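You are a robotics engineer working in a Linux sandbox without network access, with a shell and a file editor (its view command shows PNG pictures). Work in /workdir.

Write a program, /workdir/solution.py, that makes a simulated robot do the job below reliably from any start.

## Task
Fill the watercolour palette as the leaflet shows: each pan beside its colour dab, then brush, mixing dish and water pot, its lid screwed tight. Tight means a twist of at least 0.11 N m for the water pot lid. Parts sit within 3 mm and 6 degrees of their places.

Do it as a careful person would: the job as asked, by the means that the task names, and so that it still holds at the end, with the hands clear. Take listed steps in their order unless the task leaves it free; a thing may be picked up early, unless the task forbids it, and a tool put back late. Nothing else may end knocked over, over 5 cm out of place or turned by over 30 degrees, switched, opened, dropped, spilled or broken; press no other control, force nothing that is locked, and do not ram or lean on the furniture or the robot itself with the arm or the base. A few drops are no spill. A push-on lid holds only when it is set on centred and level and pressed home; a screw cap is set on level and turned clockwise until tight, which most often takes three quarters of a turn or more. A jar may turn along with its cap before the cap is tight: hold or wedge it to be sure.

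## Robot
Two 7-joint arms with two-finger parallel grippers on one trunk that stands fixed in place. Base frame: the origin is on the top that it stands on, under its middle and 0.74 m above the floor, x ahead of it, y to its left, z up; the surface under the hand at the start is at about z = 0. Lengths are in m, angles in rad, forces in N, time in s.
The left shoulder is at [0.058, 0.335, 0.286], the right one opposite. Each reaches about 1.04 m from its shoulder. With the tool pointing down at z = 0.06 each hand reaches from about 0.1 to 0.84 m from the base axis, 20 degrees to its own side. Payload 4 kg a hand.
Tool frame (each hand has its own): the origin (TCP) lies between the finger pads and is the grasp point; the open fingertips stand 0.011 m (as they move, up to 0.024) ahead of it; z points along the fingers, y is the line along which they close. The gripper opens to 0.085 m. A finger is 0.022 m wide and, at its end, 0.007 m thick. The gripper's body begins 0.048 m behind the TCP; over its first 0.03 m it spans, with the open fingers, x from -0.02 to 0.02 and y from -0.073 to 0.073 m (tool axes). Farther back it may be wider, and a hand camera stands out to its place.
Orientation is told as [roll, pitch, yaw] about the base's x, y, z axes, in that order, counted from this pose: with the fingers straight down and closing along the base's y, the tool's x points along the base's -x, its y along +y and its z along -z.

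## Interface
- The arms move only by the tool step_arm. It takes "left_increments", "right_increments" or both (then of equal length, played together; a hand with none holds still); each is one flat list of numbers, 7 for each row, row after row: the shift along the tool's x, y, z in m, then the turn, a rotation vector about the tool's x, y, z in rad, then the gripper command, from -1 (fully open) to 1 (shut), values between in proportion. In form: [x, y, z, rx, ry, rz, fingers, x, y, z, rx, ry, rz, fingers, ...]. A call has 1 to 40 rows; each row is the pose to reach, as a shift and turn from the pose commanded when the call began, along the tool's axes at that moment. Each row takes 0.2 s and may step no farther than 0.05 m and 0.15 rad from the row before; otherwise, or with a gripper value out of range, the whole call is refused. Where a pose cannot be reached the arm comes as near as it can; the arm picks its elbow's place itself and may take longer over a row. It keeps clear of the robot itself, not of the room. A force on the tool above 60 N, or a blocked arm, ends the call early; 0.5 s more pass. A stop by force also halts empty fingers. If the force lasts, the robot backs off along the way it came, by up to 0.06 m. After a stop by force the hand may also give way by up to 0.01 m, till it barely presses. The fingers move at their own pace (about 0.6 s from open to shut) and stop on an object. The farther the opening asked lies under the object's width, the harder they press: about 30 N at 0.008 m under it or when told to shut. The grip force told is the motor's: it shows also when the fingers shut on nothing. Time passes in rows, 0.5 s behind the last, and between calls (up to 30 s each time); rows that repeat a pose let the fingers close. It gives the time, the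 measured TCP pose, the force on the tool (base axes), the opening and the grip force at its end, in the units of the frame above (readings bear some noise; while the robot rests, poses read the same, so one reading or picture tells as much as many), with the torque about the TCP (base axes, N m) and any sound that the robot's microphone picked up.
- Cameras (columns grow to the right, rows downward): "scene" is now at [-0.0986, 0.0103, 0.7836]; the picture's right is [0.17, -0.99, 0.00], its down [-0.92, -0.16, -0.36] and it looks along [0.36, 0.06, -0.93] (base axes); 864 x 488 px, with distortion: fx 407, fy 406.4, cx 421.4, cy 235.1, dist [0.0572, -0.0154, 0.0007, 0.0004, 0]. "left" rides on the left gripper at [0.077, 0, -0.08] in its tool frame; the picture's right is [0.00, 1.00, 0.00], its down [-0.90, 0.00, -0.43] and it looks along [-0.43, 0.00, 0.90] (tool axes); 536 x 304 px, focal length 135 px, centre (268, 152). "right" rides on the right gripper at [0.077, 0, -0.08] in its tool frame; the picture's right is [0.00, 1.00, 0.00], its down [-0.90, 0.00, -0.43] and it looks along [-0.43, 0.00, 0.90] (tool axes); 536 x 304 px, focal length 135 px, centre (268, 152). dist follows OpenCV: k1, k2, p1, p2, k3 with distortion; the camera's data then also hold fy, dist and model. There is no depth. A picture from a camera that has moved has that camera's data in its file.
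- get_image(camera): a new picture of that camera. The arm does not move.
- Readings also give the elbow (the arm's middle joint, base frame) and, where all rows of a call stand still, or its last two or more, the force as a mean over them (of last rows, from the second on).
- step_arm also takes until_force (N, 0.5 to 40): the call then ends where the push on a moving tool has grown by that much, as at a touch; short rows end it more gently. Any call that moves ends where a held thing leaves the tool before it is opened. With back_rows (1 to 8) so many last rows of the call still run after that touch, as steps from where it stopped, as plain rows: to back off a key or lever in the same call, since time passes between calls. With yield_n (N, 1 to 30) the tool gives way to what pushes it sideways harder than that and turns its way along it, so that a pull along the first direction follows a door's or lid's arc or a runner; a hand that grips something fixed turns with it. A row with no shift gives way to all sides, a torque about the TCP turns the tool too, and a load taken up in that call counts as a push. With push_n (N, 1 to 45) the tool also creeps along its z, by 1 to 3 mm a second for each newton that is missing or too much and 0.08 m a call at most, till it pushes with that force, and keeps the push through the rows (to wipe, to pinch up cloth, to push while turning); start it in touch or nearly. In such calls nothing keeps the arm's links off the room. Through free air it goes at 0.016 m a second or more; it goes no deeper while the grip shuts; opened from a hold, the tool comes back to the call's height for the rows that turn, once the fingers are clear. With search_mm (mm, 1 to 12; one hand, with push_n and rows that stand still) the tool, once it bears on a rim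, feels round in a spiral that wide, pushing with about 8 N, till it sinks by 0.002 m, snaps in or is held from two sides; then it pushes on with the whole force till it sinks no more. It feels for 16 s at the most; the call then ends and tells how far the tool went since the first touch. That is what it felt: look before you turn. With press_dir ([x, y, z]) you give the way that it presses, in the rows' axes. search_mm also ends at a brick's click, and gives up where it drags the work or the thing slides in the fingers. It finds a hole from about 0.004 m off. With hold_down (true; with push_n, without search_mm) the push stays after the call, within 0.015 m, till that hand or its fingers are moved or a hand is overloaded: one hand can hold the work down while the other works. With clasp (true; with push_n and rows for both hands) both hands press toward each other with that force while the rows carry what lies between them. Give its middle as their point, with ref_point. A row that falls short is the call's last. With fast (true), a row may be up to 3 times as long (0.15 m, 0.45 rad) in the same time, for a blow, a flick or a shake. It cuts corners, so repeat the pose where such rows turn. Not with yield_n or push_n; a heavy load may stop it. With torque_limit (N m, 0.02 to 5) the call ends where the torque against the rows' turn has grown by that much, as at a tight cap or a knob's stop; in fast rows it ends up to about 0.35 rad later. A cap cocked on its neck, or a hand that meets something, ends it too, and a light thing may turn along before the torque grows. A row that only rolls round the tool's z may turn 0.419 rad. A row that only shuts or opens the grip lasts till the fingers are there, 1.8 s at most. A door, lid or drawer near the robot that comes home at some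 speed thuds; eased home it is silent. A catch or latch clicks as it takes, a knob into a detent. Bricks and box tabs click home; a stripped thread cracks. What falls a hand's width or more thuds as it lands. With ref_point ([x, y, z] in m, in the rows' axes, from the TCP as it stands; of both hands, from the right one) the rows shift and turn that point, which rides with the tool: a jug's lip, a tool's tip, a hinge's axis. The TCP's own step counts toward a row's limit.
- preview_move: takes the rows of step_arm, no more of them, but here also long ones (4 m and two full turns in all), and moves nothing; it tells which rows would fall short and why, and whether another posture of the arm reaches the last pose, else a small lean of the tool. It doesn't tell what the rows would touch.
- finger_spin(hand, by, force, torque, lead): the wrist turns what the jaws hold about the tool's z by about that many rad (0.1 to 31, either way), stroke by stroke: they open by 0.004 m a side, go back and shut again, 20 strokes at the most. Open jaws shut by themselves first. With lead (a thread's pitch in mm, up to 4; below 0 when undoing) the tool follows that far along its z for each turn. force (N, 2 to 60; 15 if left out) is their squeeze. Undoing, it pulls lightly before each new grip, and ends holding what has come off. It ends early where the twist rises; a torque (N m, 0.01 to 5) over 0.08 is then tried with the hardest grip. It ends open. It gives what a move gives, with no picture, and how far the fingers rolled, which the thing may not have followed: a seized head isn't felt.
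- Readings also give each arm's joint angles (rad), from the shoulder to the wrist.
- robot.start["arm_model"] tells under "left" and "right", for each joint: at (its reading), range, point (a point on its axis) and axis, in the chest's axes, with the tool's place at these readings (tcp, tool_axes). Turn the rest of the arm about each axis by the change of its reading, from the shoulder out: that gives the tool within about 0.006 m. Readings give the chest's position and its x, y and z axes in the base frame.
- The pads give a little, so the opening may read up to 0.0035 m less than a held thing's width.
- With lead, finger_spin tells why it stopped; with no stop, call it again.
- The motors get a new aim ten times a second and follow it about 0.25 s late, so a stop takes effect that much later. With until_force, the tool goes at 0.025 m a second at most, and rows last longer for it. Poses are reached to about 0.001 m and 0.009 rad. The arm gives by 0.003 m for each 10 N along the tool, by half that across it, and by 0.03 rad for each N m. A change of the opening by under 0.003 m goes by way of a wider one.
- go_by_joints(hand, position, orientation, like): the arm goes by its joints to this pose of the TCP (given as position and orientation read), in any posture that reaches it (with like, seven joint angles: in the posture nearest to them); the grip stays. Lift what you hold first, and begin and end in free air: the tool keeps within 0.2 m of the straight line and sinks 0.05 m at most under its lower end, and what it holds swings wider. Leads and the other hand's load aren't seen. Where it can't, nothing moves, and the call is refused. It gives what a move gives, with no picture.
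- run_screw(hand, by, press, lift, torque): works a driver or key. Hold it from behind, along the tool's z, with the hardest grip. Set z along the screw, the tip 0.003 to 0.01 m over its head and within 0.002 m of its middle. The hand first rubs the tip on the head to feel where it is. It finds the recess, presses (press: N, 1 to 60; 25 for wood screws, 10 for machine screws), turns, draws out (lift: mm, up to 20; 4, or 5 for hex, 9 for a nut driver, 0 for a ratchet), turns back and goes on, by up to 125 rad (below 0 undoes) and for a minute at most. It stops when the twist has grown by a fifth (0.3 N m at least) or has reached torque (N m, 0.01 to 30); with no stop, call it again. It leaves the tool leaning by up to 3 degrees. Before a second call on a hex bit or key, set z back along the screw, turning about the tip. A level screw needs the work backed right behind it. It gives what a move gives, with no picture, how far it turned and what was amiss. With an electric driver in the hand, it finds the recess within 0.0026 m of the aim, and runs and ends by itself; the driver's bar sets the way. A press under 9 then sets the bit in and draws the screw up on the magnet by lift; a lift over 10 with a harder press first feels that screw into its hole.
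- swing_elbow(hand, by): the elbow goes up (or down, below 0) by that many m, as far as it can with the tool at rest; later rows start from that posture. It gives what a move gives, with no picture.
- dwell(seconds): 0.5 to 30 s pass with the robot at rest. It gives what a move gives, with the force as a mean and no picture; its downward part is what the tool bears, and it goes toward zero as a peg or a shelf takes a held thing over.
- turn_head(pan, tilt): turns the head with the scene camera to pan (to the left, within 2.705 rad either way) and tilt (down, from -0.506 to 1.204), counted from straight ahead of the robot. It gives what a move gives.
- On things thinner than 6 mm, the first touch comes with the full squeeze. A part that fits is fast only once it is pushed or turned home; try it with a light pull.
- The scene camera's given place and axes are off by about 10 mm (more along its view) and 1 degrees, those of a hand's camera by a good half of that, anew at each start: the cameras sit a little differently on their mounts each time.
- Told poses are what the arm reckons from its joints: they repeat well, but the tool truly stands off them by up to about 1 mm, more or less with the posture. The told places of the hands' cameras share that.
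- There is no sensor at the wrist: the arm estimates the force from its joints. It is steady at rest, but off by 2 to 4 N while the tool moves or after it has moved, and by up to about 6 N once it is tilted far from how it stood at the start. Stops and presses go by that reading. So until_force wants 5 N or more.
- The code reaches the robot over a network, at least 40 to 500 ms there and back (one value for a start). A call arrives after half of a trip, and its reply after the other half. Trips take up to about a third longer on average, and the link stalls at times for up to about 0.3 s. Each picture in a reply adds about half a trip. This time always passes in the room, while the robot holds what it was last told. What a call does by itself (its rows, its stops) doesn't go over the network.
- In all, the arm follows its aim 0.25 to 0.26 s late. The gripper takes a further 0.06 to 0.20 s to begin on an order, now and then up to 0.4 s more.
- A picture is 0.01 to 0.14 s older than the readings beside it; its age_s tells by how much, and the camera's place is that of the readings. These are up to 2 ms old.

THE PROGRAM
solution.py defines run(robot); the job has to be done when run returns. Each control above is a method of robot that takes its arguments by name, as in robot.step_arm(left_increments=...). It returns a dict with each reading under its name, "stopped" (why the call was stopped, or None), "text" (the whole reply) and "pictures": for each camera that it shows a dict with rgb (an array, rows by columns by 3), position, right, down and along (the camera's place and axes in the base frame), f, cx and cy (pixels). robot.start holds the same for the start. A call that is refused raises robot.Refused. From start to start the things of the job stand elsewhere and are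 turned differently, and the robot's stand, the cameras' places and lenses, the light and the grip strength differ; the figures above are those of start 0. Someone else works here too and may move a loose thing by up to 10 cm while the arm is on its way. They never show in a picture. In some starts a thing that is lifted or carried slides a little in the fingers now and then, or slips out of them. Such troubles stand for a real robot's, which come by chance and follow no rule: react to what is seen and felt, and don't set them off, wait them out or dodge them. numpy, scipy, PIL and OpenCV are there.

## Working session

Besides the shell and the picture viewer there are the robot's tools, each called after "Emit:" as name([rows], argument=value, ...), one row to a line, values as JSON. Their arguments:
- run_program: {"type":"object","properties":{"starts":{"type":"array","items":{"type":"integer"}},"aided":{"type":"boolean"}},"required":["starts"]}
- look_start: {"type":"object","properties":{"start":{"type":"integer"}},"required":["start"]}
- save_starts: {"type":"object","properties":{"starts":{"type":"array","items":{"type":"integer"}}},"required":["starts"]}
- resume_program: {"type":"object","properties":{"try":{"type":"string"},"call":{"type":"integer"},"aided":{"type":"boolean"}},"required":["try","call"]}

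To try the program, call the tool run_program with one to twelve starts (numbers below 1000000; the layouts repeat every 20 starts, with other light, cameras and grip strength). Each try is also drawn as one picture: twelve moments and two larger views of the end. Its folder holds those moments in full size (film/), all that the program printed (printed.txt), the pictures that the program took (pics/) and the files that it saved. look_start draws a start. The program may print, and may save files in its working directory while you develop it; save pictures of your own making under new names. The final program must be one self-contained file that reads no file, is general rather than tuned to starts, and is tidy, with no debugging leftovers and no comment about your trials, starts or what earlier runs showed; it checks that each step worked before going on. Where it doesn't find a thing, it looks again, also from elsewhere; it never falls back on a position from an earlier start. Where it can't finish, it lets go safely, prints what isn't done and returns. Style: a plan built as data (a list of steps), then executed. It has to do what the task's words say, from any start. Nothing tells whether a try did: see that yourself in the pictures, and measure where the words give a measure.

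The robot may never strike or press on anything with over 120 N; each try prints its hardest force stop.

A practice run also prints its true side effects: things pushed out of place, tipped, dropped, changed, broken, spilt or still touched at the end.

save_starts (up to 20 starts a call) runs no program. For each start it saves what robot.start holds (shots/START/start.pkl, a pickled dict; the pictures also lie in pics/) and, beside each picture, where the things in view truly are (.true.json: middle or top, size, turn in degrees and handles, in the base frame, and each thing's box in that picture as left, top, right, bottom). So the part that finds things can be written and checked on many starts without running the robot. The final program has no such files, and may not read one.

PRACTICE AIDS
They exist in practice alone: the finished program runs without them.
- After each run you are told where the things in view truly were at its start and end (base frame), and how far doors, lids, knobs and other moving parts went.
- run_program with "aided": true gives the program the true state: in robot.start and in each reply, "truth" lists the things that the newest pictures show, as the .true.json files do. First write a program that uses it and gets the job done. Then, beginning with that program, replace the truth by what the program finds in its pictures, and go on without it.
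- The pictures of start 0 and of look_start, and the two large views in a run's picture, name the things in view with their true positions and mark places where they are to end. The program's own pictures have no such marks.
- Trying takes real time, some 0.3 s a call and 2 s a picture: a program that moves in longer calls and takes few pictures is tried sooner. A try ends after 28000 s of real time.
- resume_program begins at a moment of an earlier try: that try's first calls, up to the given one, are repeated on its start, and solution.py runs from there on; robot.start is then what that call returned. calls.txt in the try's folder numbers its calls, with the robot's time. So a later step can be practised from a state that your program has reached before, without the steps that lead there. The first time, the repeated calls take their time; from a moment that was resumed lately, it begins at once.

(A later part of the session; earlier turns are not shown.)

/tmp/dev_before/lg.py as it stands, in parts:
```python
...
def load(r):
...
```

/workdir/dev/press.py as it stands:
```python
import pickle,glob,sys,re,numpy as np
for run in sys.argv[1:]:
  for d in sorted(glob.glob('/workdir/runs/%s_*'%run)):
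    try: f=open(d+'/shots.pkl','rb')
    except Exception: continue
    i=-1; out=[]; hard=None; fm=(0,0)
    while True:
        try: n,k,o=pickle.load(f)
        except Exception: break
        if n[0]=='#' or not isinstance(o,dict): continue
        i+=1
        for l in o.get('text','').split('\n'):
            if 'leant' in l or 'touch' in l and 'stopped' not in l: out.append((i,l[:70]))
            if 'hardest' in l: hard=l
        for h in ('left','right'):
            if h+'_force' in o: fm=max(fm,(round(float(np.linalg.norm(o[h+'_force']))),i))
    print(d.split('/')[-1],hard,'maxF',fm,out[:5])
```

View /tmp/a.png

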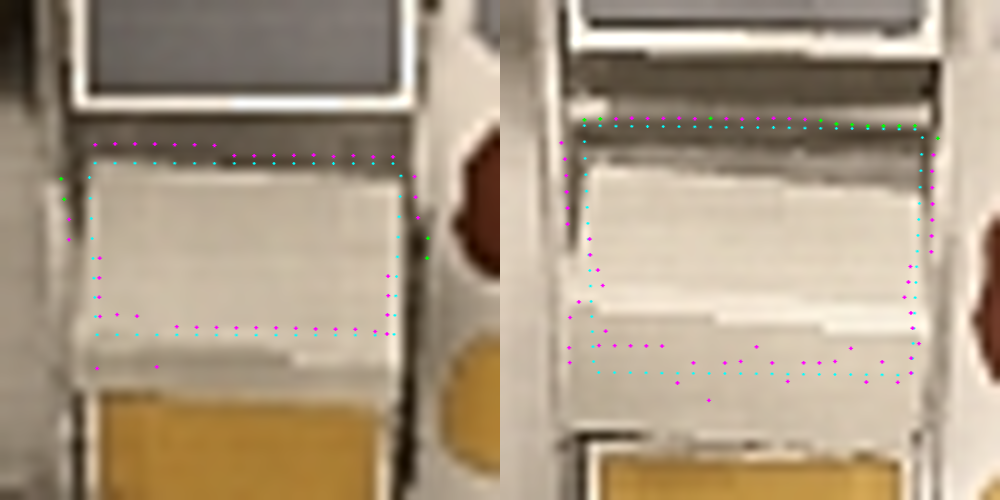

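```bash
cd /workdir; for d in runs/011_* runs/013_* runs/016_* runs/017_*; do grep -n -A2 -E "^put .*(slipped|left the|dropped)|STOP.*(left|leaves|slip)" $d/printed.txt | grep -E "slipped|left|measure" | cut -c1-190 | sed "s|^|$(basename $d) |"; done
```

```text
011_start30 165:  [414 741s] STOP stopped in row 2 (right hand): the held thing left the tool; the commanded pose is now the measured one []
011_start30 166:put brush: stopped in row 2 (right hand): the held thing left the tool; the commanded pose is now the measured one
011_start30 167-  [419 747s] measure brush [ 412.2 -231.7   17. ] y180 t2.5 c0.17  | err [-0.8  3.3 -1. ] y-0 true t28
011_start32 160:  [430 819s] STOP stopped in row 7 (right hand): the held thing left the tool; the commanded pose is now the measured one []
011_start32 161:put brush: stopped in row 7 (right hand): the held thing left the tool; the commanded pose is now the measured one
011_start32 162-  [436 827s] measure brush NONE at [261.6  78.9   4.5] y0 t0.0| err [ 12.6 -86.1  -5.5] y38 true t113
013_start41 36:  [118 271s] STOP stopped in row 12 (left hand): the held thing left the tool; the commanded pose is now the measured one []
013_start41 37:put purple: stopped in row 12 (left hand): the held thing left the tool; the commanded pose is now the measured one
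013_start41 38-  [123 278s] measure purple NONE at [185.4  44.5   6. ] y0 t0.0| err [ 53.4 -63.5   0. ] y-27 true t0
013_start41 136:  [356 732s] STOP stopped in row 13 (right hand): the held thing left the tool; the commanded pose is now the measured one []
013_start41 137:put dish: stopped in row 13 (right hand): the held thing left the tool; the commanded pose is now the measured one
013_start41 138-  [360 739s] measure dish NONE at [ 297.7 -150.3   25.5] y0 t0.0| err [-39.3  32.7   5.5] y-39 true t164
013_start46 59:  [196 377s] STOP stopped in row 15 (left hand): the held thing left the tool; the commanded pose is now the measured one []
013_start46 60:put blue: stopped in row 15 (left hand): the held thing left the tool; the commanded pose is now the measured one
013_start46 61-  [200 381s] measure blue NONE at [323.5  21.2   6. ] y0 t0.0| err [ 18.5 105.2  -6. ] y-9 true t0
016_start61 103:  [302 506s] STOP stopped in row 1 (left hand): the arm was blocked (hand on something outside); the commanded pose is now the measured one []
016_start61 104-  [302 506s] plan black left w19 lean15/15 play14 c1.2/2.5 STAGE 1.6s
016_start61 106:  [306 514s] STOP stopped in row 1 (left hand): the arm was blocked (hand on something outside); the commanded pose is now the measured one []
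016_start61 107-  [306 514s] plan black left w19 lean30/30 play14 c1.5/2.9 STAGE 1.3s
016_start61 108-  [311 520s] measure black NONE at [714.8 382.1   5.9] y-158 t0.4| err [338.8  79.1  -6.1] y43 true t0
016_start81 67:  [211 364s] STOP stopped in row 8 (left hand): the held thing left the tool; the commanded pose is now the measured one []
016_start81 68:put teal: stopped in row 8 (left hand): the held thing left the tool; the commanded pose is now the measured one
016_start81 69-  [216 370s] measure teal NONE at [280.4  54.4  24. ] y0 t0.0| err [ 1.4 33.4  0. ] y0 true t0
016_start81 134:  [368 611s] STOP stopped in row 3 (right hand): the held thing left the tool; the commanded pose is now the measured one []
016_start81 135:put dish: stopped in row 3 (right hand): the held thing left the tool; the commanded pose is now the measured one
016_start81 136-  [372 615s] measure dish [ 343.2 -382.3   13.5] y-41 t0.5 c0.01  | err [-0.8 -0.3 -0.5] y-34 true t0
017_start57 82:  [249 503s] STOP stopped in row 8 (left hand): the held thing left the tool; the commanded pose is now the measured one []
017_start57 83:put grey: stopped in row 8 (left hand): the held thing left the tool; the commanded pose is now the measured one
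017_start57 84-  [253 508s] measure grey NONE at [345.4 179.7  12. ] y0 t0.0| err [ -29.6 -103.3    0. ] y-10 true t0
017_start59 54:  [161 306s] STOP stopped in row 10 (left hand): the held thing left the tool; the commanded pose is now the measured one []
017_start59 55:put blue: stopped in row 10 (left hand): the held thing left the tool; the commanded pose is now the measured one
017_start59 56-  [166 312s] measure blue NONE at [ 252.2 -184.8   12. ] y0 t0.0| err [13.2 34.2  0. ] y15 true t0
017_start59 97:  [315 558s] STOP stopped in row 10 (left hand): the held thing left the tool; the commanded pose is now the measured one []
017_start59 98:put ochre: stopped in row 10 (left hand): the held thing left the tool; the commanded pose is now the measured one
017_start59 99-  [320 563s] measure ochre [364.9 307.5  11.9] y163 t0.2 c0.29  | err [-0.1  0.5 -0.1] y0 true t0
017_start59 100-  [320 563s] plan ochre left w30 lean0/0 play14 c0.8/1.9  0.6s
```

```bash
cd /workdir; grep -n "DROP" runs/018_start26/printed.txt;  grep -E "DROP|NONE|^put|stock .* [a-z]+\(|STOP" runs/018_start26/printed.txt | cut -c1-150 | head -60
```

```text
38:  [150 321s] DROP red [313.8 157.   57.9] y19 t0.2
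66:  [223 466s] DROP pink [340.6 174.6  58.2] y-0 t0.3
93:  [283 586s] DROP green [277.3 221.2  56.8] y-180 t0.1
129:  [357 749s] DROP ochre [216.7 352.   59.5] y130 t0.5
145:  [403 848s] DROP grey [322.2 239.1  55.8] y-173 t0.3
202:  [549 1205s] DROP black [277.9 129.2  49.4] y0 t0.3
484:  [1067 2438s] DROP lid [317.6 -68.3  68.3] y-99 t0.3
  [34 86s] stock 5.5 grey(283,474)1.2 teal(319,309)1.5 green(389,313)1.6 brown(181,-117)1.8 lid(306,-141)2.0 dish(406,-298)2.3 black(386,469)2.5 pot(3
  [150 321s] DROP red [313.8 157.   57.9] y19 t0.2
put red: dropped
  [176 370s] stock 5.5 ochre(181,-117)3.1 MISSING purple
  [178 378s] stock 5.5 purple(110,478)2.4 MISSING
  [223 466s] DROP pink [340.6 174.6  58.2] y-0 t0.3
put pink: dropped
  [283 586s] DROP green [277.3 221.2  56.8] y-180 t0.1
put green: dropped
  [329 679s] stock 5.5 ochre(427,257)5.3 MISSING
put ochre: it is not where it was thought to be
  [335 695s] measure ochre NONE at [426.8 257.   10.9] y72 t21.0| err [ 85.8  12.  -13.1] y-18 true t0
  [335 695s] stock 5.5 ochre(383,265)5.4 MISSING
put ochre: it is not where it was thought to be
put ochre: it is not where it was thought to be
  [346 721s] stock 5.5 ochre(152,419)2.3 MISSING
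  [351 733s] measure grey NONE at [153.7 435.3   9.8] y176 t16.6| err [ 0.7 16.3  3.8] y6 true t0
  [357 749s] DROP ochre [216.7 352.   59.5] y130 t0.5
put ochre: dropped
  [393 822s] stock 5.5 grey(283,474)1.1 MISSING
  [403 848s] DROP grey [322.2 239.1  55.8] y-173 t0.3
put grey: dropped
  [408 854s] measure grey NONE at [322.2 239.   24. ] y0 t0.0| err [-18.8  -6.    0. ] y0 true t0
put grey: it is not where it was thought to be
  [411 862s] stock 5.5 grey(510,370)4.9 MISSING
  [416 898s] measure grey NONE at [509.7 370.4   6.2] y-130 t0.3| err [122.7 -99.6  -5.8] y44 true t0
  [416 898s] stock 5.5 grey(199,-78)2.9 MISSING
put grey: it is not where it was thought to be
  [422 910s] measure grey NONE at [199.3 -77.8  11. ] y158 t40.3| err [19.3 40.2  5. ] y-18 true t0
put grey: it is not where it was thought to be
  [433 942s] stock 5.5 grey(331,-17)5.2 MISSING
  [438 956s] measure grey NONE at [331.  -17.2  11.6] y68 t0.3| err [ -10.  -146.2  -12.4] y-22 true t0
put grey: it is not where it was thought to be
  [445 975s] stock 5.5 grey(173,-85)3.7 MISSING
  [451 989s] measure grey NONE at [172.5 -85.    5.9] y87 t0.8| err [-7.5 33.  -0.1] y1 true t0
put grey: it is not where it was thought to be
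  [462 1018s] stock 5.5 grey(368,452)4.3 MISSING
  [468 1035s] stock 5.5 grey(346,266)3.5 MISSING
put grey: it is not where it was thought to be
  [549 1205s] DROP black [277.9 129.2  49.4] y0 t0.3
put black: dropped
put black: it is not where it was thought to be
  [557 1220s] stock 5.5 black(282,-342)4.9 MISSING
  [562 1239s] measure black NONE at [ 282.  -341.8    5.8] y13 t0.2| err [ -17.  -452.8  -21.2] y-6 true t167
put black: it is not where it was thought to be
  [567 1254s] stock 5.5 black(507,48)5.4 MISSING
  [572 1295s] measure black NONE at [507.3  47.7   6.2] y-92 t0.3| err [166.3 -81.3 -17.8] y-2 true t0
put black: it is not where it was thought to be
  [577 1307s] stock 5.5 black(298,-507)4.7 MISSING
  [583 1322s] measure black NONE at [ 297.5 -507.     6.1] y0 t0.5| err [  -1.5 -618.   -20.9] y-19 true t167
put black: it is not where it was thought to be
  [590 1338s] stock 5.5 black(292,-111)3.6 MISSING
  [595 1353s] measure black NONE at [ 292.2 -110.8   11.7] y100 t2.1| err [  -6.8 -221.8  -15.3] y-9 true t167
put black: it is not where it was thought to be
  [642 1481s] stock 7 black(230,28)6.3 MISSING
  [646 1488s] measure black NONE at [230.4  28.    6.6] y-174 t1.2| err [-68.6 -83.  -20.4] y-13 true t167
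  [646 1488s] stock 7 black(331,-18)6.8 MISSING
  [650 1497s] measure black NONE at [331.5 -17.7  11.5] y65 t0.4| err [  32.5 -128.7  -15.5] y-44 true t167
  [650 1497s] stock 7 black(228,17)6.2 MISSING
  [654 1506s] measure black NONE at [228.   16.9  32.8] y85 t89.5| err [-71.  -94.1   5.8] y-24 true t167
```

```bash
cd /workdir/dev; cat lg.py; cat > /tmp/s2.py <<'E'
import pickle,sys,numpy as np
def recs(r):
    f=open(f'/workdir/runs/{r}/shots.pkl','rb')
    while True:
        try: yield pickle.load(f)
        except EOFError: return
for r in sys.argv[1:]:
    i=-1; last=None; print('==',r); names=set()
    for n,k,o in recs(r):
        if n[0]=='#' or not isinstance(o,dict): continue
        i+=1
        t=o.get('truth') or []; t=t['things'] if isinstance(t,dict) else t
        for x in t:
            names.add(x['name'])
            if 'tee' in x['name'] or 'cloth' in x['name']:
                c=np.round(np.array(x.get('centre',x.get('top',[0,0,0])))*1000)
                if last is None or abs(c-last).max()>2: print(i,o.get('t'),x); last=c
    print(names)
E
./py /tmp/s2.py 018_start26 018_start38 018_start25 018_start30 | cut -c1-300
```

```text
import pickle,glob,cv2,numpy as np
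def rundir(r): return glob.glob(f'/workdir/runs/{r}')[0]
def load(r):
    f=open(rundir(r)+'/shots.pkl','rb'); L=[]
    files={c:sorted(glob.glob(rundir(r)+f'/pics/*_{c}.png'),key=lambda x:int(x.split('/')[-1].split('_')[0])) for c in ('left','right','scene')}
    while True:
        try: n,k,o=pickle.load(f)
        except EOFError: return L
        if isinstance(o,dict):
            for c,p in o['pictures'].items():
                while True:
                    p['file']=files[c].pop(0); im=cv2.imread(p['file'])[...,::-1].copy()
                    if int(im.astype(np.int64).sum())==p['rgb']: break
                p['rgb']=im
        L.append((n,k,o))
== 018_start26
{'square water pot', 'paint parts board', 'mixing dish', 'yellow t-shirt', 'water pot lid', 'paint pan', 'watercolour palette', 'palette leaflet', 'pocket brush'}
== 018_start38
{'square water pot', 'paint parts board', 'mixing dish', 'yellow t-shirt', 'water pot lid', 'paint pan', 'watercolour palette', 'palette leaflet', 'pocket brush'}
== 018_start25
{'square water pot', 'paint parts board', 'mixing dish', 'yellow t-shirt', 'water pot lid', 'paint pan', 'watercolour palette', 'pocket brush'}
== 018_start30
{'square water pot', 'mixing dish', 'water pot lid', 'paint pan', 'pocket brush'}
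```

```bash
cd /workdir/dev; sed -i "s/'tee' in x\['name'\] or 'cloth' in x\['name'\]/'shirt' in x['name']/" /tmp/s2.py; ./py /tmp/s2.py 018_start26 018_start38 018_start25 018_start30 | cut -c1-300; ls ../runs/018_start26 ../runs/018_start26/film; ./py press.py 018 2>&1 | tail -14
```

```text
== 018_start26
3 13.6 {'name': 'yellow t-shirt', 'centre': [0.311, -0.429, 0.037], 'corners': [[0.205, -0.382, 0.012], [0.24, -0.469, 0.034], [0.389, -0.514, 0.002], [0.398, -0.359, 0.012]], 'top_z': 0.114, 'own_corners': [[0.23, -0.384, 0.002], [0.398, -0.359, 0.012], [0.376, -0.414, 0.001], [0.276, -0.429, 0.001
{'paint parts board', 'yellow t-shirt', 'paint pan', 'water pot lid', 'palette leaflet', 'watercolour palette', 'mixing dish', 'square water pot', 'pocket brush'}
== 018_start38
969 None {'name': 'yellow t-shirt', 'centre': [0.407, -0.409, 0.026], 'corners': [[0.261, -0.369, 0.02], [0.29, -0.502, 0.008], [0.545, -0.476, 0.001], [0.412, -0.277, 0.039]], 'top_z': 0.065, 'own_corners': [[0.261, -0.44, 0.011], [0.408, -0.471, 0.013], [0.462, -0.497, 0.024], [0.301, -0.505, 0.00
{'yellow t-shirt', 'paint parts board', 'paint pan', 'water pot lid', 'palette leaflet', 'watercolour palette', 'mixing dish', 'square water pot', 'pocket brush'}
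== 018_start25
3 13.4 {'name': 'yellow t-shirt', 'centre': [0.311, -0.429, 0.037], 'corners': [[0.204, -0.382, 0.012], [0.24, -0.469, 0.034], [0.389, -0.514, 0.002], [0.398, -0.36, 0.012]], 'top_z': 0.114, 'own_corners': [[0.23, -0.384, 0.002], [0.398, -0.36, 0.012], [0.376, -0.414, 0.001], [0.276, -0.43, 0.001]],
{'paint parts board', 'yellow t-shirt', 'paint pan', 'water pot lid', 'watercolour palette', 'mixing dish', 'square water pot', 'pocket brush'}
== 018_start30
{'paint pan', 'water pot lid', 'mixing dish', 'square water pot', 'pocket brush'}
../runs/018_start26:
calls.txt
film
film.png
pics
printed.txt
shots.pkl
solution.py

../runs/018_start26/film:
00_0s.png
01_58s.png
02_182s.png
03_285s.png
04_537s.png
05_792s.png
06_1000s.png
07_1221s.png
08_1520s.png
09_1801s.png
10_2337s.png
11_2569s.png
018_start22 None maxF (7, 337) []
018_start23 None maxF (6, 313) []
018_start25 None maxF (6, 247) []
018_start26 None maxF (8, 981) []
018_start27 None maxF (5, 323) []
018_start28 None maxF (6, 441) []
018_start29 None maxF (4, 351) []
018_start30 None maxF (5, 975) []
018_start32 None maxF (5, 215) []
018_start36 None maxF (5, 1069) []
018_start38 None maxF (5, 85) []
018_start41 None maxF (5, 487) []
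```

```bash
cd /workdir/dev; cat > /tmp/s3.py <<'E'
import pickle,sys,numpy as np
def recs(r):
    f=open(f'/workdir/runs/{r}/shots.pkl','rb')
    while True:
        try: yield pickle.load(f)
        except EOFError: return
for r in sys.argv[1:]:
    i=-1; print('==',r); n_=0
    for n,k,o in recs(r):
        if n[0]=='#' or not isinstance(o,dict): continue
        i+=1
        p=o.get('right_position')
        if p is not None and p[1]<-0.33 and p[2]<0.13 and n!='get_image' and 'right_increments' in k:
            n_+=1
            if n_<14: print(i,o.get('t'),np.round(np.array(p)*1000),np.degrees(o['right_orientation']).round(),round(o['right_finger_gap']*1000))
E
./py /tmp/s3.py 018_start26 018_start38 018_start25 018_start30; python3 - <<'E'
import json,glob
for s in range(20):
    for f in sorted(glob.glob(f'/workdir/shots/{s}/pics/*scene*.true.json')):
        t=json.load(open(f)); t=t['things'] if isinstance(t,dict) else t
        print(s,[(x['name'],x.get('centre'),x.get('top_z')) for x in t if x['name'] not in ('paint pan','water pot lid','mixing dish','square water pot','pocket brush','watercolour palette','paint parts board','palette leaflet')])
E
```

```text
== 018_start26
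578 1314.3 [ 280. -517.   66.] [  -0.   -0. -150.] 50
580 1315.7 [ 280. -518.   92.] [   0.    0. -150.] 50
581 1320.2 [ 297. -508.   92.] [-1.  0. 96.] 47
582 1321.5 [ 296. -507.   74.] [-1.  0. 90.] 47
584 1323.7 [ 297. -507.  108.] [-1.  0. 90.] 47
676 1566.5 [ 442. -381.   66.] [  0.   0. -90.] 50
688 1590.7 [  36. -458.   92.] [ -40.   -2. -175.] 50
689 1592.1 [  20. -437.   65.] [ -43.    0. -180.] 50
691 1594.8 [ -50. -380.   92.] [ -43.    0. -180.] 50
731 1699.1 [  36. -458.   92.] [ -40.   -2. -175.] 50
732 1700.5 [  19. -436.   65.] [-43.   0. 180.] 50
734 1702.1 [  19. -437.   80.] [-43.   0. 180.] 50
735 1704.1 [ -50. -379.   91.] [ -43.    0. -180.] 50
== 018_start38
160 302.6 [ 258. -408.   81.] [ -2. -18. 162.] 50
161 304.0 [ 235. -423.   76.] [  0. -20. 150.] 50
163 306.9 [ 234. -425.   82.] [  0. -15.  99.] 52
165 309.7 [ 235. -426.   61.] [  0. -15. 101.] 44
166 311.2 [ 235. -426.   36.] [  0. -15. 101.] 44
167 313.3 [ 235. -426.   36.] [  0. -15. 101.] 30
168 314.4 [ 235. -426.   61.] [ -0. -15. 102.] 30
349 707.7 [ 464. -346.   78.] [  0.  20. -90.] 50
351 711.6 [ 464. -346.  114.] [  0.  20. -90.] 50
404 837.2 [ 276. -499.   72.] [  -0.    0. -120.] 50
406 840.0 [ 206. -539.   67.] [ -20.   -0. -150.] 50
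425 880.2 [ 399. -431.   76.] [  -0.   -0. -150.] 50
427 882.5 [ 368. -518.   76.] [  -0.   -0. -150.] 50
== 018_start25
== 018_start30
147 369.4 [ 140. -545.  111.] [-20.   0. 150.] 50
184 471.5 [  88. -623.   66.] [   0.    0. -180.] 50
186 474.5 [  -0. -630.   66.] [  0.  -0. 150.] 50
188 476.4 [  -0. -630.   92.] [  0.   0. 150.] 50
227 567.1 [ 127. -427.   74.] [ -43.    0. -150.] 50
229 571.1 [ 216. -346.   72.] [-20.  -0. -90.] 50
231 575.6 [ 263. -406.   56.] [-20.  -0. -90.] 50
233 577.2 [ 263. -406.   92.] [-20.   0. -90.] 50
234 579.5 [ 196. -475.   61.] [ -20.    0. -120.] 50
236 583.1 [ 197. -476.   81.] [ -20.    0. -120.] 50
317 795.5 [ 140. -546.  111.] [-20.   0. 150.] 50
393 984.6 [ 141. -545.  111.] [-20.   0. 150.] 50
422 1060.3 [ 233. -559.   66.] [   0.    0. -150.] 50
0 []
1 []
2 []
3 []
4 []
5 []
6 []
7 []
8 []
9 []
10 []
11 []
12 []
13 []
14 []
15 []
16 []
17 []
18 []
19 []
```

View /workdir/runs/018_start26/film.png

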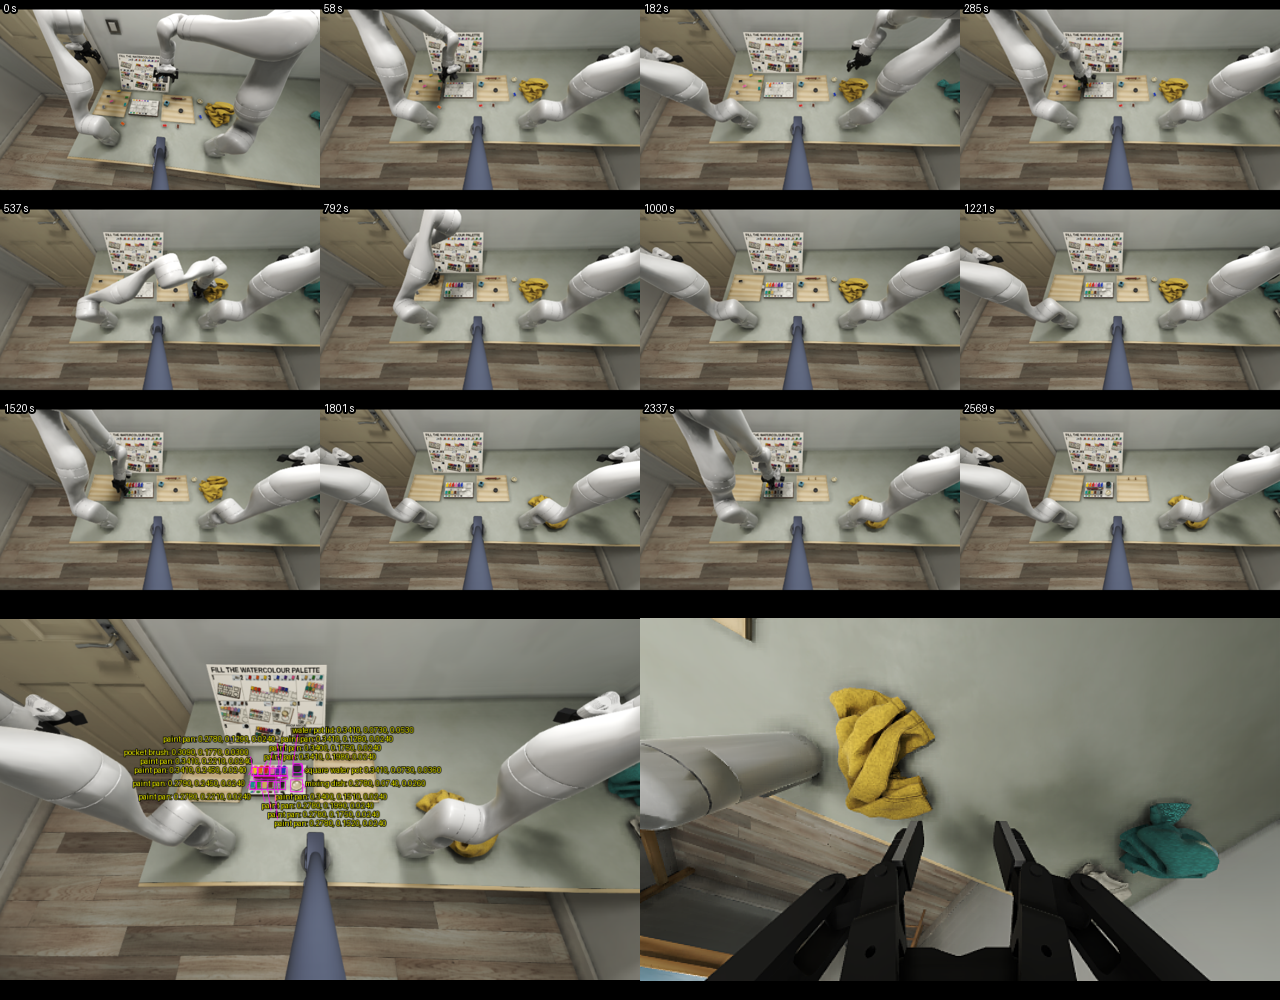

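View /workdir/runs/018_start25/film.png

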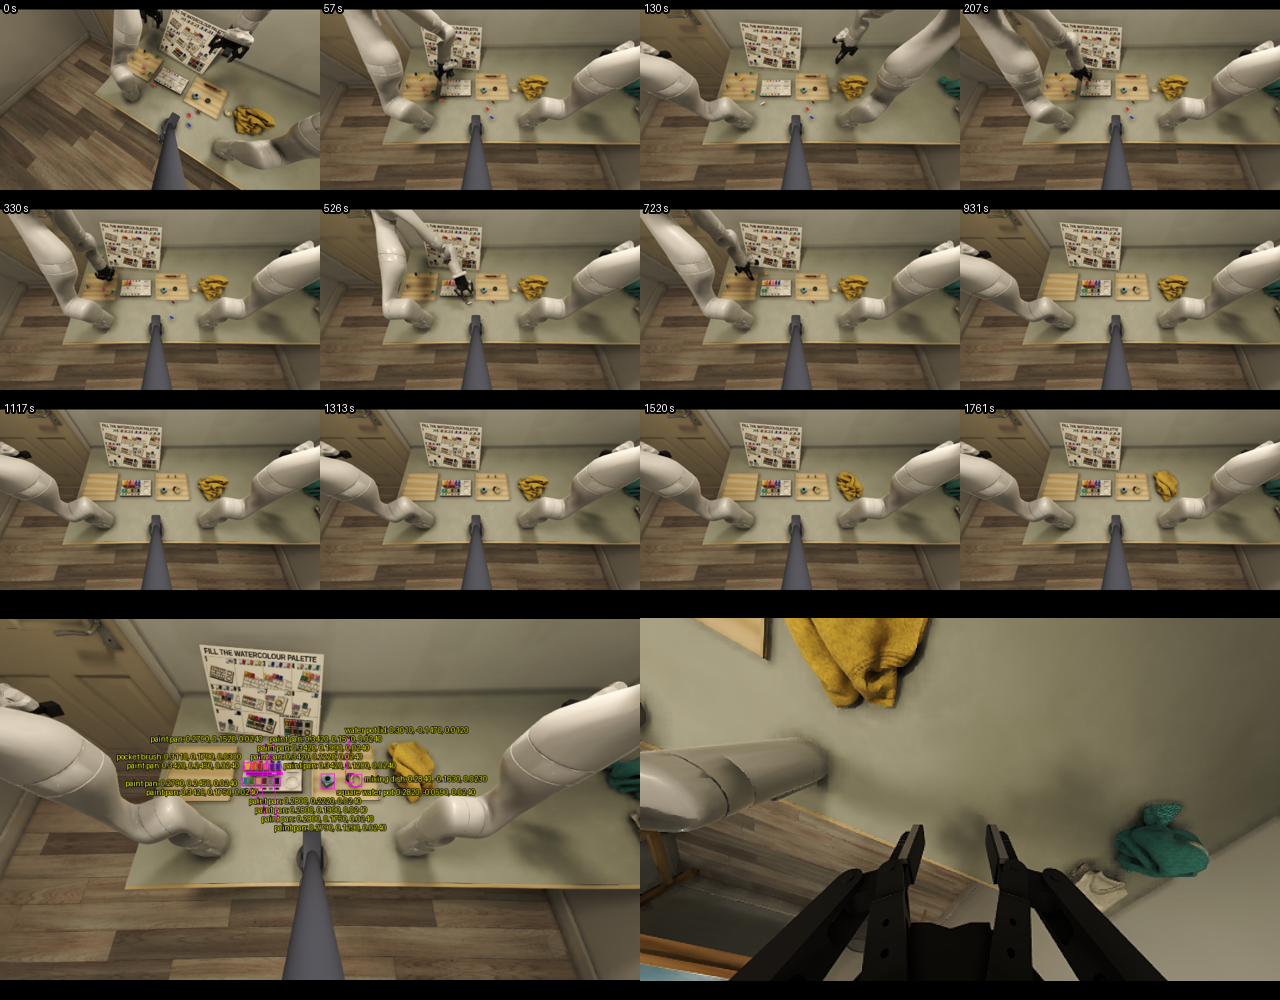

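```bash
cd /workdir; sed -n 110,190p dev/p5*.py; cat dev/p6*.py
```

```text
        close = gaps < 0.03
        gaps[close] = self.distances(points, close).min(1)
        return gaps

    def hand_gaps(self, tool, opening, closing_to=None):
        """Least distance from each solid to a hand, with an allowance for all but its fingertips."""
        tips, *rest = hand_points(round(opening, 4), round(closing_to or opening, 4))
        return np.min([self.gaps(apply(tool, tips))] + [self.gaps(apply(tool, p)) - 0.004 for p in rest], 0)

    def crowding(self, gaps):
        return np.maximum(1 - gaps / (self.berth + 1e-6), 0).max()

    def hides(self, eye, point, ahead=0.02):
        line = np.linspace(point + unit(eye - point) * ahead, eye + unit(point - eye) * 0.03, 60)
        return self.distances(line).min() < 0


@functools.lru_cache(None)
def hand_points(opening, closing_to):
    """Points on a hand's surface in the tool's frame: fingertips, linkage, camera and wrist."""
    tip, half = fingertip(opening), opening / 2

    def paired(xs, ys, zs):
        return lattice(xs, np.r_[ys, np.negative(ys)], zs)

    across = np.linspace(-0.011, 0.011, 5)
    tips = np.r_[paired(across, [half, half + 0.007], tip - np.array([0, 0.005, 0.011, 0.018])),
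                 paired(across, [closing_to / 2 + 0.001, closing_to / 2 + 0.005], [fingertip(closing_to)])]
    links = np.r_[paired([-0.011, 0, 0.011], [half + 0.004, half + 0.012], [tip - 0.026, tip - 0.036]),
                  paired([-0.018, 0, 0.018], [half + 0.01, half + 0.026], [tip - 0.048]),
                  paired([-0.02, 0.02], [0.01, 0.035, min(half + 0.05, 0.073)], [-0.048, -0.063, -0.078])]
    camera = np.r_[lattice([0.055, 0.075, 0.095], [-0.022, 0, 0.022], [-0.073, -0.11]),
                   lattice([0.085], [-0.05, 0, 0.05], [-0.15, -0.19])]
    wrist = np.concatenate([ring(0.045 if z > -0.24 else 0.06, z, 10) for z in np.arange(-0.085, -0.37, -0.035)])
    return tips, links, camera, wrist


def rod(start, end, radius):
    axis = unit(end - start)
    side = unit(np.cross(axis, (0.8, 0.6, 0.01)))
    pose = frame((start + end) / 2, np.c_[side, np.cross(axis, side), axis])
    return Solid(pose, (radius, radius, np.linalg.norm(end - start) / 2 + radius / 2), True, 0.02)


def palette_solids(palette):
    def block(x, y, half_x, half_y, top, **more):
        return Solid(palette @ flat(x, y, 0), (half_x, half_y, top), **more)

    return [block(0, -0.037, 0.069, 0.114, FLOOR + 0.001),
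            *(block(x, 0, 0.018, 0.071, FLOOR + 0.0043) for x in (-ROW, ROW)),
            *(block(0, y, 0.007, 0.004, FLOOR + 0.0145, berth=0.004) for y in (0.026, -0.0325)),
            block(ROW, SEATS_Y, 0.0225, 0.0225, FLOOR + 0.011),
            block(-ROW, SEATS_Y, 0.0265, 0.0265, FLOOR + 0.0058, round=True)]


def board_solids(board):
    return [Solid(board, (0.122, 0.127, BOARD_TOP + 0.001)),
            *(Solid(board @ flat(0, y, 0), (0.122, 0.0045, 0.0104)) for y in (-0.123, 0.123))]


def leaflet_solids(leaflet):
    """The sheet and the stand behind it."""
    return [Solid(leaflet @ LEAFLET_LEAN @ frame((0.02, 0, 0.15)), (0.025, 0.216, 0.155), berth=0.02),
            Solid(leaflet @ frame((0.16, 0, 0)), (0.04, 0.21, 0.2), berth=0.02)]


def wall_solids(wall):
    """The wall, and the door handle that stands out from it beside the table."""
    return [Solid(wall @ frame((0.2, 0, 0)), (0.215, 1.5, 1.5), berth=0.04),
            Solid(wall @ frame((0, 0.7, 0.3)), (0.08, 0.22, 0.1), berth=0.04)]


def part_solids(name, pose):
    if name == "pot":
        return [Solid(pose @ frame((0, 0, -0.003)), (0.018, 0.018, 0.015), berth=0.006),
                Solid(pose, (0.014, 0.014, 0.018), True)]
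    return [Solid(pose, KINDS[name].half, KINDS[name].round, 0.006)]


# ---------------------------------------------------------------- the arms

DOWN = frame(turn=np.diag([-1.0, 1.0, -1.0]))
UPPER_ARM, FOREARM, HAND = 0.4208, 0.3143, 0.3095
FULL_OPENING = 0.085
TOUCH = 6.5
TRAVEL_HEIGHT = 0.08
HOME_POSTURE = [-1.07, 0.1, 0.0, 1.89, 0.0, 1.16, 1.6]


class Setback(Exception):
    """An attempt did not go as planned."""


class Cramped(Setback):
    """Other things leave the fingers no room."""


class Arm:
    def __init__(self, robot, name, side):
        self.robot, self.name, self.side = robot, name, side
        self.shoulder = np.array([0.06, 0.33 * side, 0.286])
        self.home = flat(0.22, 0.62 * side, 0.27, np.radians(150) * side) @ DOWN
        self.camera = Camera()
        self.opening = FULL_OPENING
        self.spoilt = []
        self.read(robot.start)
        self.aim = self.pose

    def read(self, reply):
        turn = Rotation.from_euler("xyz", reply[self.name + "_orientation"]).as_matrix()
        self.pose = frame(reply[self.name + "_position"], turn) @ DOWN
        self.gap = reply[self.name + "_finger_gap"]
        self.elbow = np.array(reply[self.name + "_elbow"])
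        self.joints = np.array(reply[self.name + "_joint angles"])

    def solids(self, whole):
        """The arm's column, and if asked its moving links too."""
        chain = [self.shoulder * (1, 1, 0), self.shoulder]
        if whole:
            chain += [self.elbow, *apply(self.pose, [(0, 0, -HAND), (0.02, 0, -0.01)])]
        return [rod(a, b, radius) for a, b, radius in zip(chain, chain[1:], (0.05, 0.065, 0.06, 0.08))]

    def to_wrist(self, pose):
        return pose[:3, 3] - HAND * pose[:3, 2] - self.shoulder

    def bearing(self, pose):
        x, y, _ = self.to_wrist(pose)
        return np.arctan2(y, x)

    def twist(self, pose):
        """The hand's turn from the middle of the last joint's range."""
        return wrap(yaw_of(pose @ DOWN) - self.bearing(pose) - np.pi)

    def present_twist(self):
        by_joint = -self.side * (self.joints[4] + self.joints[6])
        return by_joint + wrap(self.twist(self.aim) - by_joint)

    def strain(self, pose):
        """How awkward a tool pose is for this arm; infinite where it is out of reach."""
        wrist = self.to_wrist(pose)
        reach, twist, bearing = np.linalg.norm(wrist), abs(self.twist(pose)), self.side * self.bearing(pose)
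        if not (0.256 < np.hypot(*wrist[:2]) and reach < 0.715 and twist < 2.45 and -1.5 < bearing < 2.1):
            return np.inf
        if np.hypot(*(wrist + (0, 2 * self.shoulder[1], 0))[:2]) < 0.19:
            return np.inf
        slope = np.arcsin(wrist[2] / reach) - np.arccos(
            (reach ** 2 + FOREARM ** 2 - UPPER_ARM ** 2) / (2 * reach * FOREARM))
        outward, upward = unit(wrist[:2]) @ pose[:2, 2], pose[2, 2]
        bend = outward * np.sin(slope) - upward * np.cos(slope)
        if bend < 0 or outward * np.cos(slope) + upward * np.sin(slope) < np.cos(1.9):
            return np.inf
        failures = sum(steps_between(pose, other, 0.035) < 1.5 for other in self.spoilt)
        return 10 * max(0, 0.3 - reach, reach - 0.62) + 0.6 * max(0, twist - 1.6) + 3 * max(0, 0.25 - bend) + failures

    def effort(self, start, goal):
        """A measure of the way between two poses."""
        return (np.linalg.norm(goal[:3, 3] - start[:3, 3]) + 0.2 * abs(self.twist(goal) - self.twist(start))
                + 0.2 * np.linalg.norm(goal[:3, 2] - start[:3, 2]))

    def swing(self, start, goal, stride):
        """Poses from start to goal that keep the wrist off the shoulder and off its stop."""
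        ends = []
        for pose, twist in ((start, self.present_twist()), (goal, self.twist(goal))):
            lean = turn_of(flat(0, 0, 0, -self.bearing(pose)) @ pose @ DOWN @ flat(0, 0, 0, -twist - np.pi))
            ends.append(np.r_[self.bearing(pose), np.hypot(*self.to_wrist(pose)[:2]), pose[2, 3], twist, lean])
        sweep = min(abs(ends[1][0] - ends[0][0]), 3) + 1e-6
        poses = []
        for share in np.linspace(0, 1, 160)[1:]:
            bearing, radius, z, twist, *lean = ends[0] + share * (ends[1] - ends[0])
            chord = np.sin(sweep) / (np.sin(sweep * (1 - share)) / ends[0][1] + np.sin(sweep * share) / ends[1][1])
            easy = 0.31 + 0.25 * np.linalg.norm(lean) + 0.6 * max(0, z - 0.17)
            wrist = flat(*self.shoulder, bearing) @ frame((max(chord, min(radius, easy)), 0, 0), lean)
            pose = wrist @ flat(0, 0, -HAND, twist + np.pi) @ DOWN
            poses.append(raised(pose, z - pose[2, 3]))
        lengths = np.cumsum([steps_between(a, b, stride) for a, b in zip([start] + poses, poses)])
        marks = np.linspace(0, lengths[-1], int(lengths[-1] * 1.15) + 2)[1:-1]
        return [poses[i] for i in np.searchsorted(lengths, marks)] + [goal]

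    def rows(self, poses, stride):
        rows, last = [], self.aim
        for pose in poses:
            count = max(1, int(np.ceil(steps_between(last, pose, stride))))
            for share in np.arange(1, count + 1) / count:
                step = inverse(self.aim) @ blend(last, pose, share)
                rows.append([*step[:3, 3], *turn_of(step), 1 - 2 * self.opening / FULL_OPENING])
            last = pose
        return rows

    def follow(self, poses, stride=0.045, **options):
        """Move through the poses; gives why the move was stopped, or None."""
        poses = list(poses)
        while poses:
            count = min(len(poses), 18)
            while count > 1 and len(self.rows(poses[:count], stride)) > 20:
                count -= 1
            batch, poses = poses[:count], poses[count:]
            numbers = [float(x) for row in self.rows(batch, stride) for x in row]
            reply = self.robot.step_arm(**{self.name + "_increments": numbers}, **options)
            self.read(reply)
            if reply["stopped"] or steps_between(self.pose, batch[-1], 0.008) > 0.5:
                self.aim = self.pose
                return reply["stopped"] or "the hand fell short"
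            self.aim = blend(batch[-1], self.pose, 0.3)
        return None

    def move(self, *poses, stride=0.045):
        stopped = self.follow(poses, stride)
        if stopped:
            raise Setback(stopped)

    def feel(self, pose):
        """Move gently toward a pose; tells whether a touch, felt twice, stopped the hand short of it."""
        return all(self.follow([pose], until_force=TOUCH) and steps_between(self.pose, pose, short) > 1
                   for short in (0.004, 0.002))

    def set_opening(self, opening):
        self.opening = float(np.clip(opening, 0, FULL_OPENING))
        self.follow([self.aim] * 3)

    def travel(self, goal, room, opening=None, load=None):
        """Go up, across and down to a pose, as low as is clear; load: points of a held part."""
        stride = 0.04 if load is None else 0.03
        routes = []
        for height in TRAVEL_HEIGHT + np.array([0, 0.012, 0.025, 0.04, 0.07, 0.1, 0.15, 0.19]):
            start, end = (raised(pose, max(0, height - pose[2, 3])) for pose in (self.aim, goal))
            route = [start, *self.swing(start, end, stride)]
            gap = min(min(room.hand_gaps(pose, max(self.gap, opening or 0)).min(),
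                          1 if load is None else room.gaps(apply(pose, load)).min()) for pose in route)
            routes.append((gap - 0.05 * height, route))
            if gap >= 0.012:
                break
        _, route = max(routes, key=lambda route: route[0])
        try:
            if opening is not None:
                if route[0][2, 3] > self.aim[2, 3] + 0.015:
                    self.move(route[0], stride=stride)
                self.opening = opening
            self.move(*route, goal, goal)
        except Setback:
            self.spoilt.append(goal)
            raise

    def tangled(self):
        """Whether the shoulder or the wrist has turned over."""
        return self.joints[1] < 0 or abs(self.joints[4]) > 1.6 or self.joints[5] < -0.6

    def change_posture(self, pose):
        """Go by the joints to a pose, in a posture like that at home; tells whether there was a way."""
        angles = Rotation.from_matrix((pose @ DOWN)[:3, :3]).as_euler("xyz")
        try:
            self.read(self.robot.go_by_joints(hand=self.name, position=pose[:3, 3].tolist(),
                                              orientation=angles.tolist(), like=HOME_POSTURE))
        except self.robot.Refused:
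            return False
        self.aim = self.pose
        return True

    def untangle(self):
        """At home, take the posture that leaves all joints room; a wrist turns over only when straight."""
        if (self.tangled() or abs(self.joints - HOME_POSTURE).max() > 1.2) and not self.change_posture(self.home):
            wrist = apply(self.aim, (0, 0, -HAND))
            self.move(frame(wrist, 0.9 * unit(np.cross(wrist - self.shoulder, UP))) @ frame(-wrist) @ self.aim)
            self.change_posture(self.aim)
            self.move(self.home)

    def look(self):
        picture = self.robot.get_image(camera=self.name)["pictures"][self.name]
        return View(picture, self.camera, self.pose, self.gap)

    def spin(self, by, **options):
        """Turn what lies between the fingers; gives how far they rolled and why they stopped."""
        reply = self.robot.finger_spin(hand=self.name, by=by, **options)
        self.read(reply)
        self.aim, self.opening = self.pose, min(self.gap, FULL_OPENING)
        return abs(reply["fingers rolled"]), reply["stopped"] or ""


def steps_between(a, b, stride):
    """How many rows it takes from one pose to another."""
    turn = np.arccos(np.clip((np.sum(a[:3, :3] * b[:3, :3]) - 1) / 2, -1, 1))
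    return max(np.linalg.norm(b[:3, 3] - a[:3, 3]) / stride, turn / 0.135)
```

```bash
cd /workdir; awk '/DROP dish/{f=1} f' runs/018_start25/printed.txt | grep -v "stock .*  MISSING" | cut -c1-150 | head -36; for s in 26 32 36; do echo == $s; awk '/DROP black/{f=1} f' runs/018_start$s/printed.txt | grep -E "DROP|measure" | grep -v NONE | cut -c1-150 | head -6; done
```

```text
  [469 914s] DROP dish [ 284.7 -121.8   72.3] y87 t0.2
put dish: dropped
  [473 918s] measure dish NONE at [ 284.7 -121.8   13.5] y0 t0.0| err [ 0.7 41.2 -9.5] y20 true t30
  [473 918s] measure pot [281.9 -58.8  23.5] y123 t3.6 c0.21  | err [-0.1  0.2 -0.5] y0 true t0
put dish: it is not where it was thought to be
  [478 930s] stock 5.5 dish(274,207)4.7 MISSING
  [478 930s] plan dish left w44 lean20/0 play14 c1.2/2.1  8.2s
  [482 949s] measure dish [278.9 190.8  34.6] y168 t153.0 c0.63  | err [ -5.1 353.8  11.6] y8 true t30
  [486 958s] measure dish NONE at [278.9 190.8  34.6] y168 t153.0| err [ -5.1 353.8  11.6] y8 true t30
put dish: it is not where it was thought to be
  [489 967s] stock 5.5 dish(274,207)4.7 MISSING
  [489 967s] plan dish left w44 lean20/0 play14 c1.2/2.0  5.8s
  [493 983s] measure dish NONE at [273.7 207.2  32.6] y65 t20.0| err [-10.3 370.2   9.6] y-5 true t30
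  [493 983s] stock 5.5 dish(288,82)5.1 MISSING
put dish: it is not where it was thought to be
  [493 983s] plan dish left w44 lean2/0 play14 c0.6/0.9  1.0s
  [497 994s] measure dish [276.1 123.3  24. ] y129 t7.2 c0.45  | err [ -7.9 286.3   1. ] y-31 true t30
  [497 994s] plan dish left w44 lean7/0 play14 c0.7/1.3  3.1s
  [497 994s] plan dish left w44 lean7/0 play14 c0.7/1.3  3.3s
  [501 1008s] measure dish [280.8 159.9  32.1] y-48 t11.7 c0.46  | err [ -3.2 322.9   9.1] y-28 true t30
  [501 1008s] plan dish left w44 lean12/0 play14 c0.7/1.7  5.9s
  [501 1008s] plan dish left w44 lean12/0 play14 c0.7/1.7  4.0s
  [505 1027s] measure dish [284.4 207.7  28.4] y-138 t17.0 c0.50  | err [  0.4 370.7   5.4] y-28 true t30
  [505 1027s] plan dish left w44 lean28/15 play14 c1.5/2.6  12.0s
  [505 1027s] plan dish left w44 lean28/15 play14 c1.5/2.6  12.4s
put dish: the fingers did not close on it
  [510 1062s] plan dish left w44 lean30/15 play14 c1.7/2.7  11.2s
  [514 1080s] measure dish [280.9 206.2  30.2] y-131 t15.6 c0.46  | err [ -3.1 369.2   7.2] y-21 true t30
  [514 1080s] plan dish left w44 lean16/0 play14 c0.8/2.0  6.2s
put dish: the fingers did not close on it
  [519 1097s] plan dish left w44 lean16/0 play14 c0.9/2.0  5.0s
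  [523 1108s] measure dish NONE at [280.9 206.2  30.2] y-131 t15.6| err [ -3.1 369.2   7.2] y-21 true t30
put dish: it is not where it was thought to be
  [541 1164s] stock 5.5 dish(271,40)3.6 MISSING
  [541 1164s] plan dish left w44 lean1/0 play14 c0.6/1.0  0.7s
  [547 1178s] measure dish NONE at [270.6  40.4  24.7] y-10 t1.1| err [-13.4 203.4   1.7] y10 true t30
== 26
  [549 1205s] DROP black [277.9 129.2  49.4] y0 t0.3
  [554 1212s] measure black [278.1 150.9  23.8] y-179 t6.3 c0.03  | err [ 0.1 -1.1 -0.2] y1 true t0
  [595 1353s] measure lid [ 306.4 -141.4   11.4] y-65 t6.8 c0.18  | err [-0.6  0.6 -0.6] y7 true t0
  [666 1538s] measure black [494.   59.3  10.8] y-92 t26.7 c0.32  | err [153.  -69.7 -13.2] y-2 true t0
  [697 1609s] measure pot [354.9 -26.5  23.4] y67 t0.3 c0.26  | err [-0.1  0.5 -0.6] y0 true t0
  [701 1619s] measure lid [ 306.4 -141.2   11.5] y-64 t7.6 c0.10  | err [-0.6  0.8 -0.5] y8 true t0
== 32
  [307 646s] DROP black [242.2 -54.5  57.7] y-1 t0.5
  [312 652s] measure black [228.  -48.7  23.1] y-145 t177.5 c0.28 white | err [-1.   0.3 -0.9] y35 true t0
  [316 660s] measure black [228.4 -47.6  22.6] y-30 t173.5 c0.21 white | err [-0.6  1.4 -1.4] y-30 true t0
  [393 902s] measure lid [ 289.9 -338.1   11.5] y32 t2.2 c0.07  | err [-1.1  0.9 -0.5] y36 true t0
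  [442 1017s] measure black [228.1 -48.6  23.5] y180 t1.7 c0.02  | err [-0.9  0.4 -0.5] y-0 true t0
  [446 1026s] measure pot [ 295.7 -266.5   24.2] y-5 t1.6 c0.24  | err [-0.3  0.5  0.2] y-1 true t0
== 36
  [384 796s] DROP black [278.3 -20.7  49.1] y-0 t0.2
  [389 802s] measure black [278.2   2.1  23.7] y-0 t1.5 c0.00  | err [ 0.2  0.1 -0.3] y-0 true t0
  [411 866s] measure lid [ 350.5 -259.    11.5] y18 t7.5 c0.17  | err [ 0.5 -0.  -0.5] y34 true t0
  [475 1023s] measure black [275.8 110.5  19.6] y4 t37.6 c0.24  | err [-2.2 15.5 -4.4] y4 true t0
  [492 1066s] measure lid [ 350.3 -259.2   10.6] y93 t4.5 c0.13  | err [ 0.3 -0.2 -1.4] y19 true t0
  [500 1081s] measure pot [ 306.4 -201.2   22.7] y25 t2.8 c0.15  | err [ 0.4 -0.2 -1.3] y0 true t0
```

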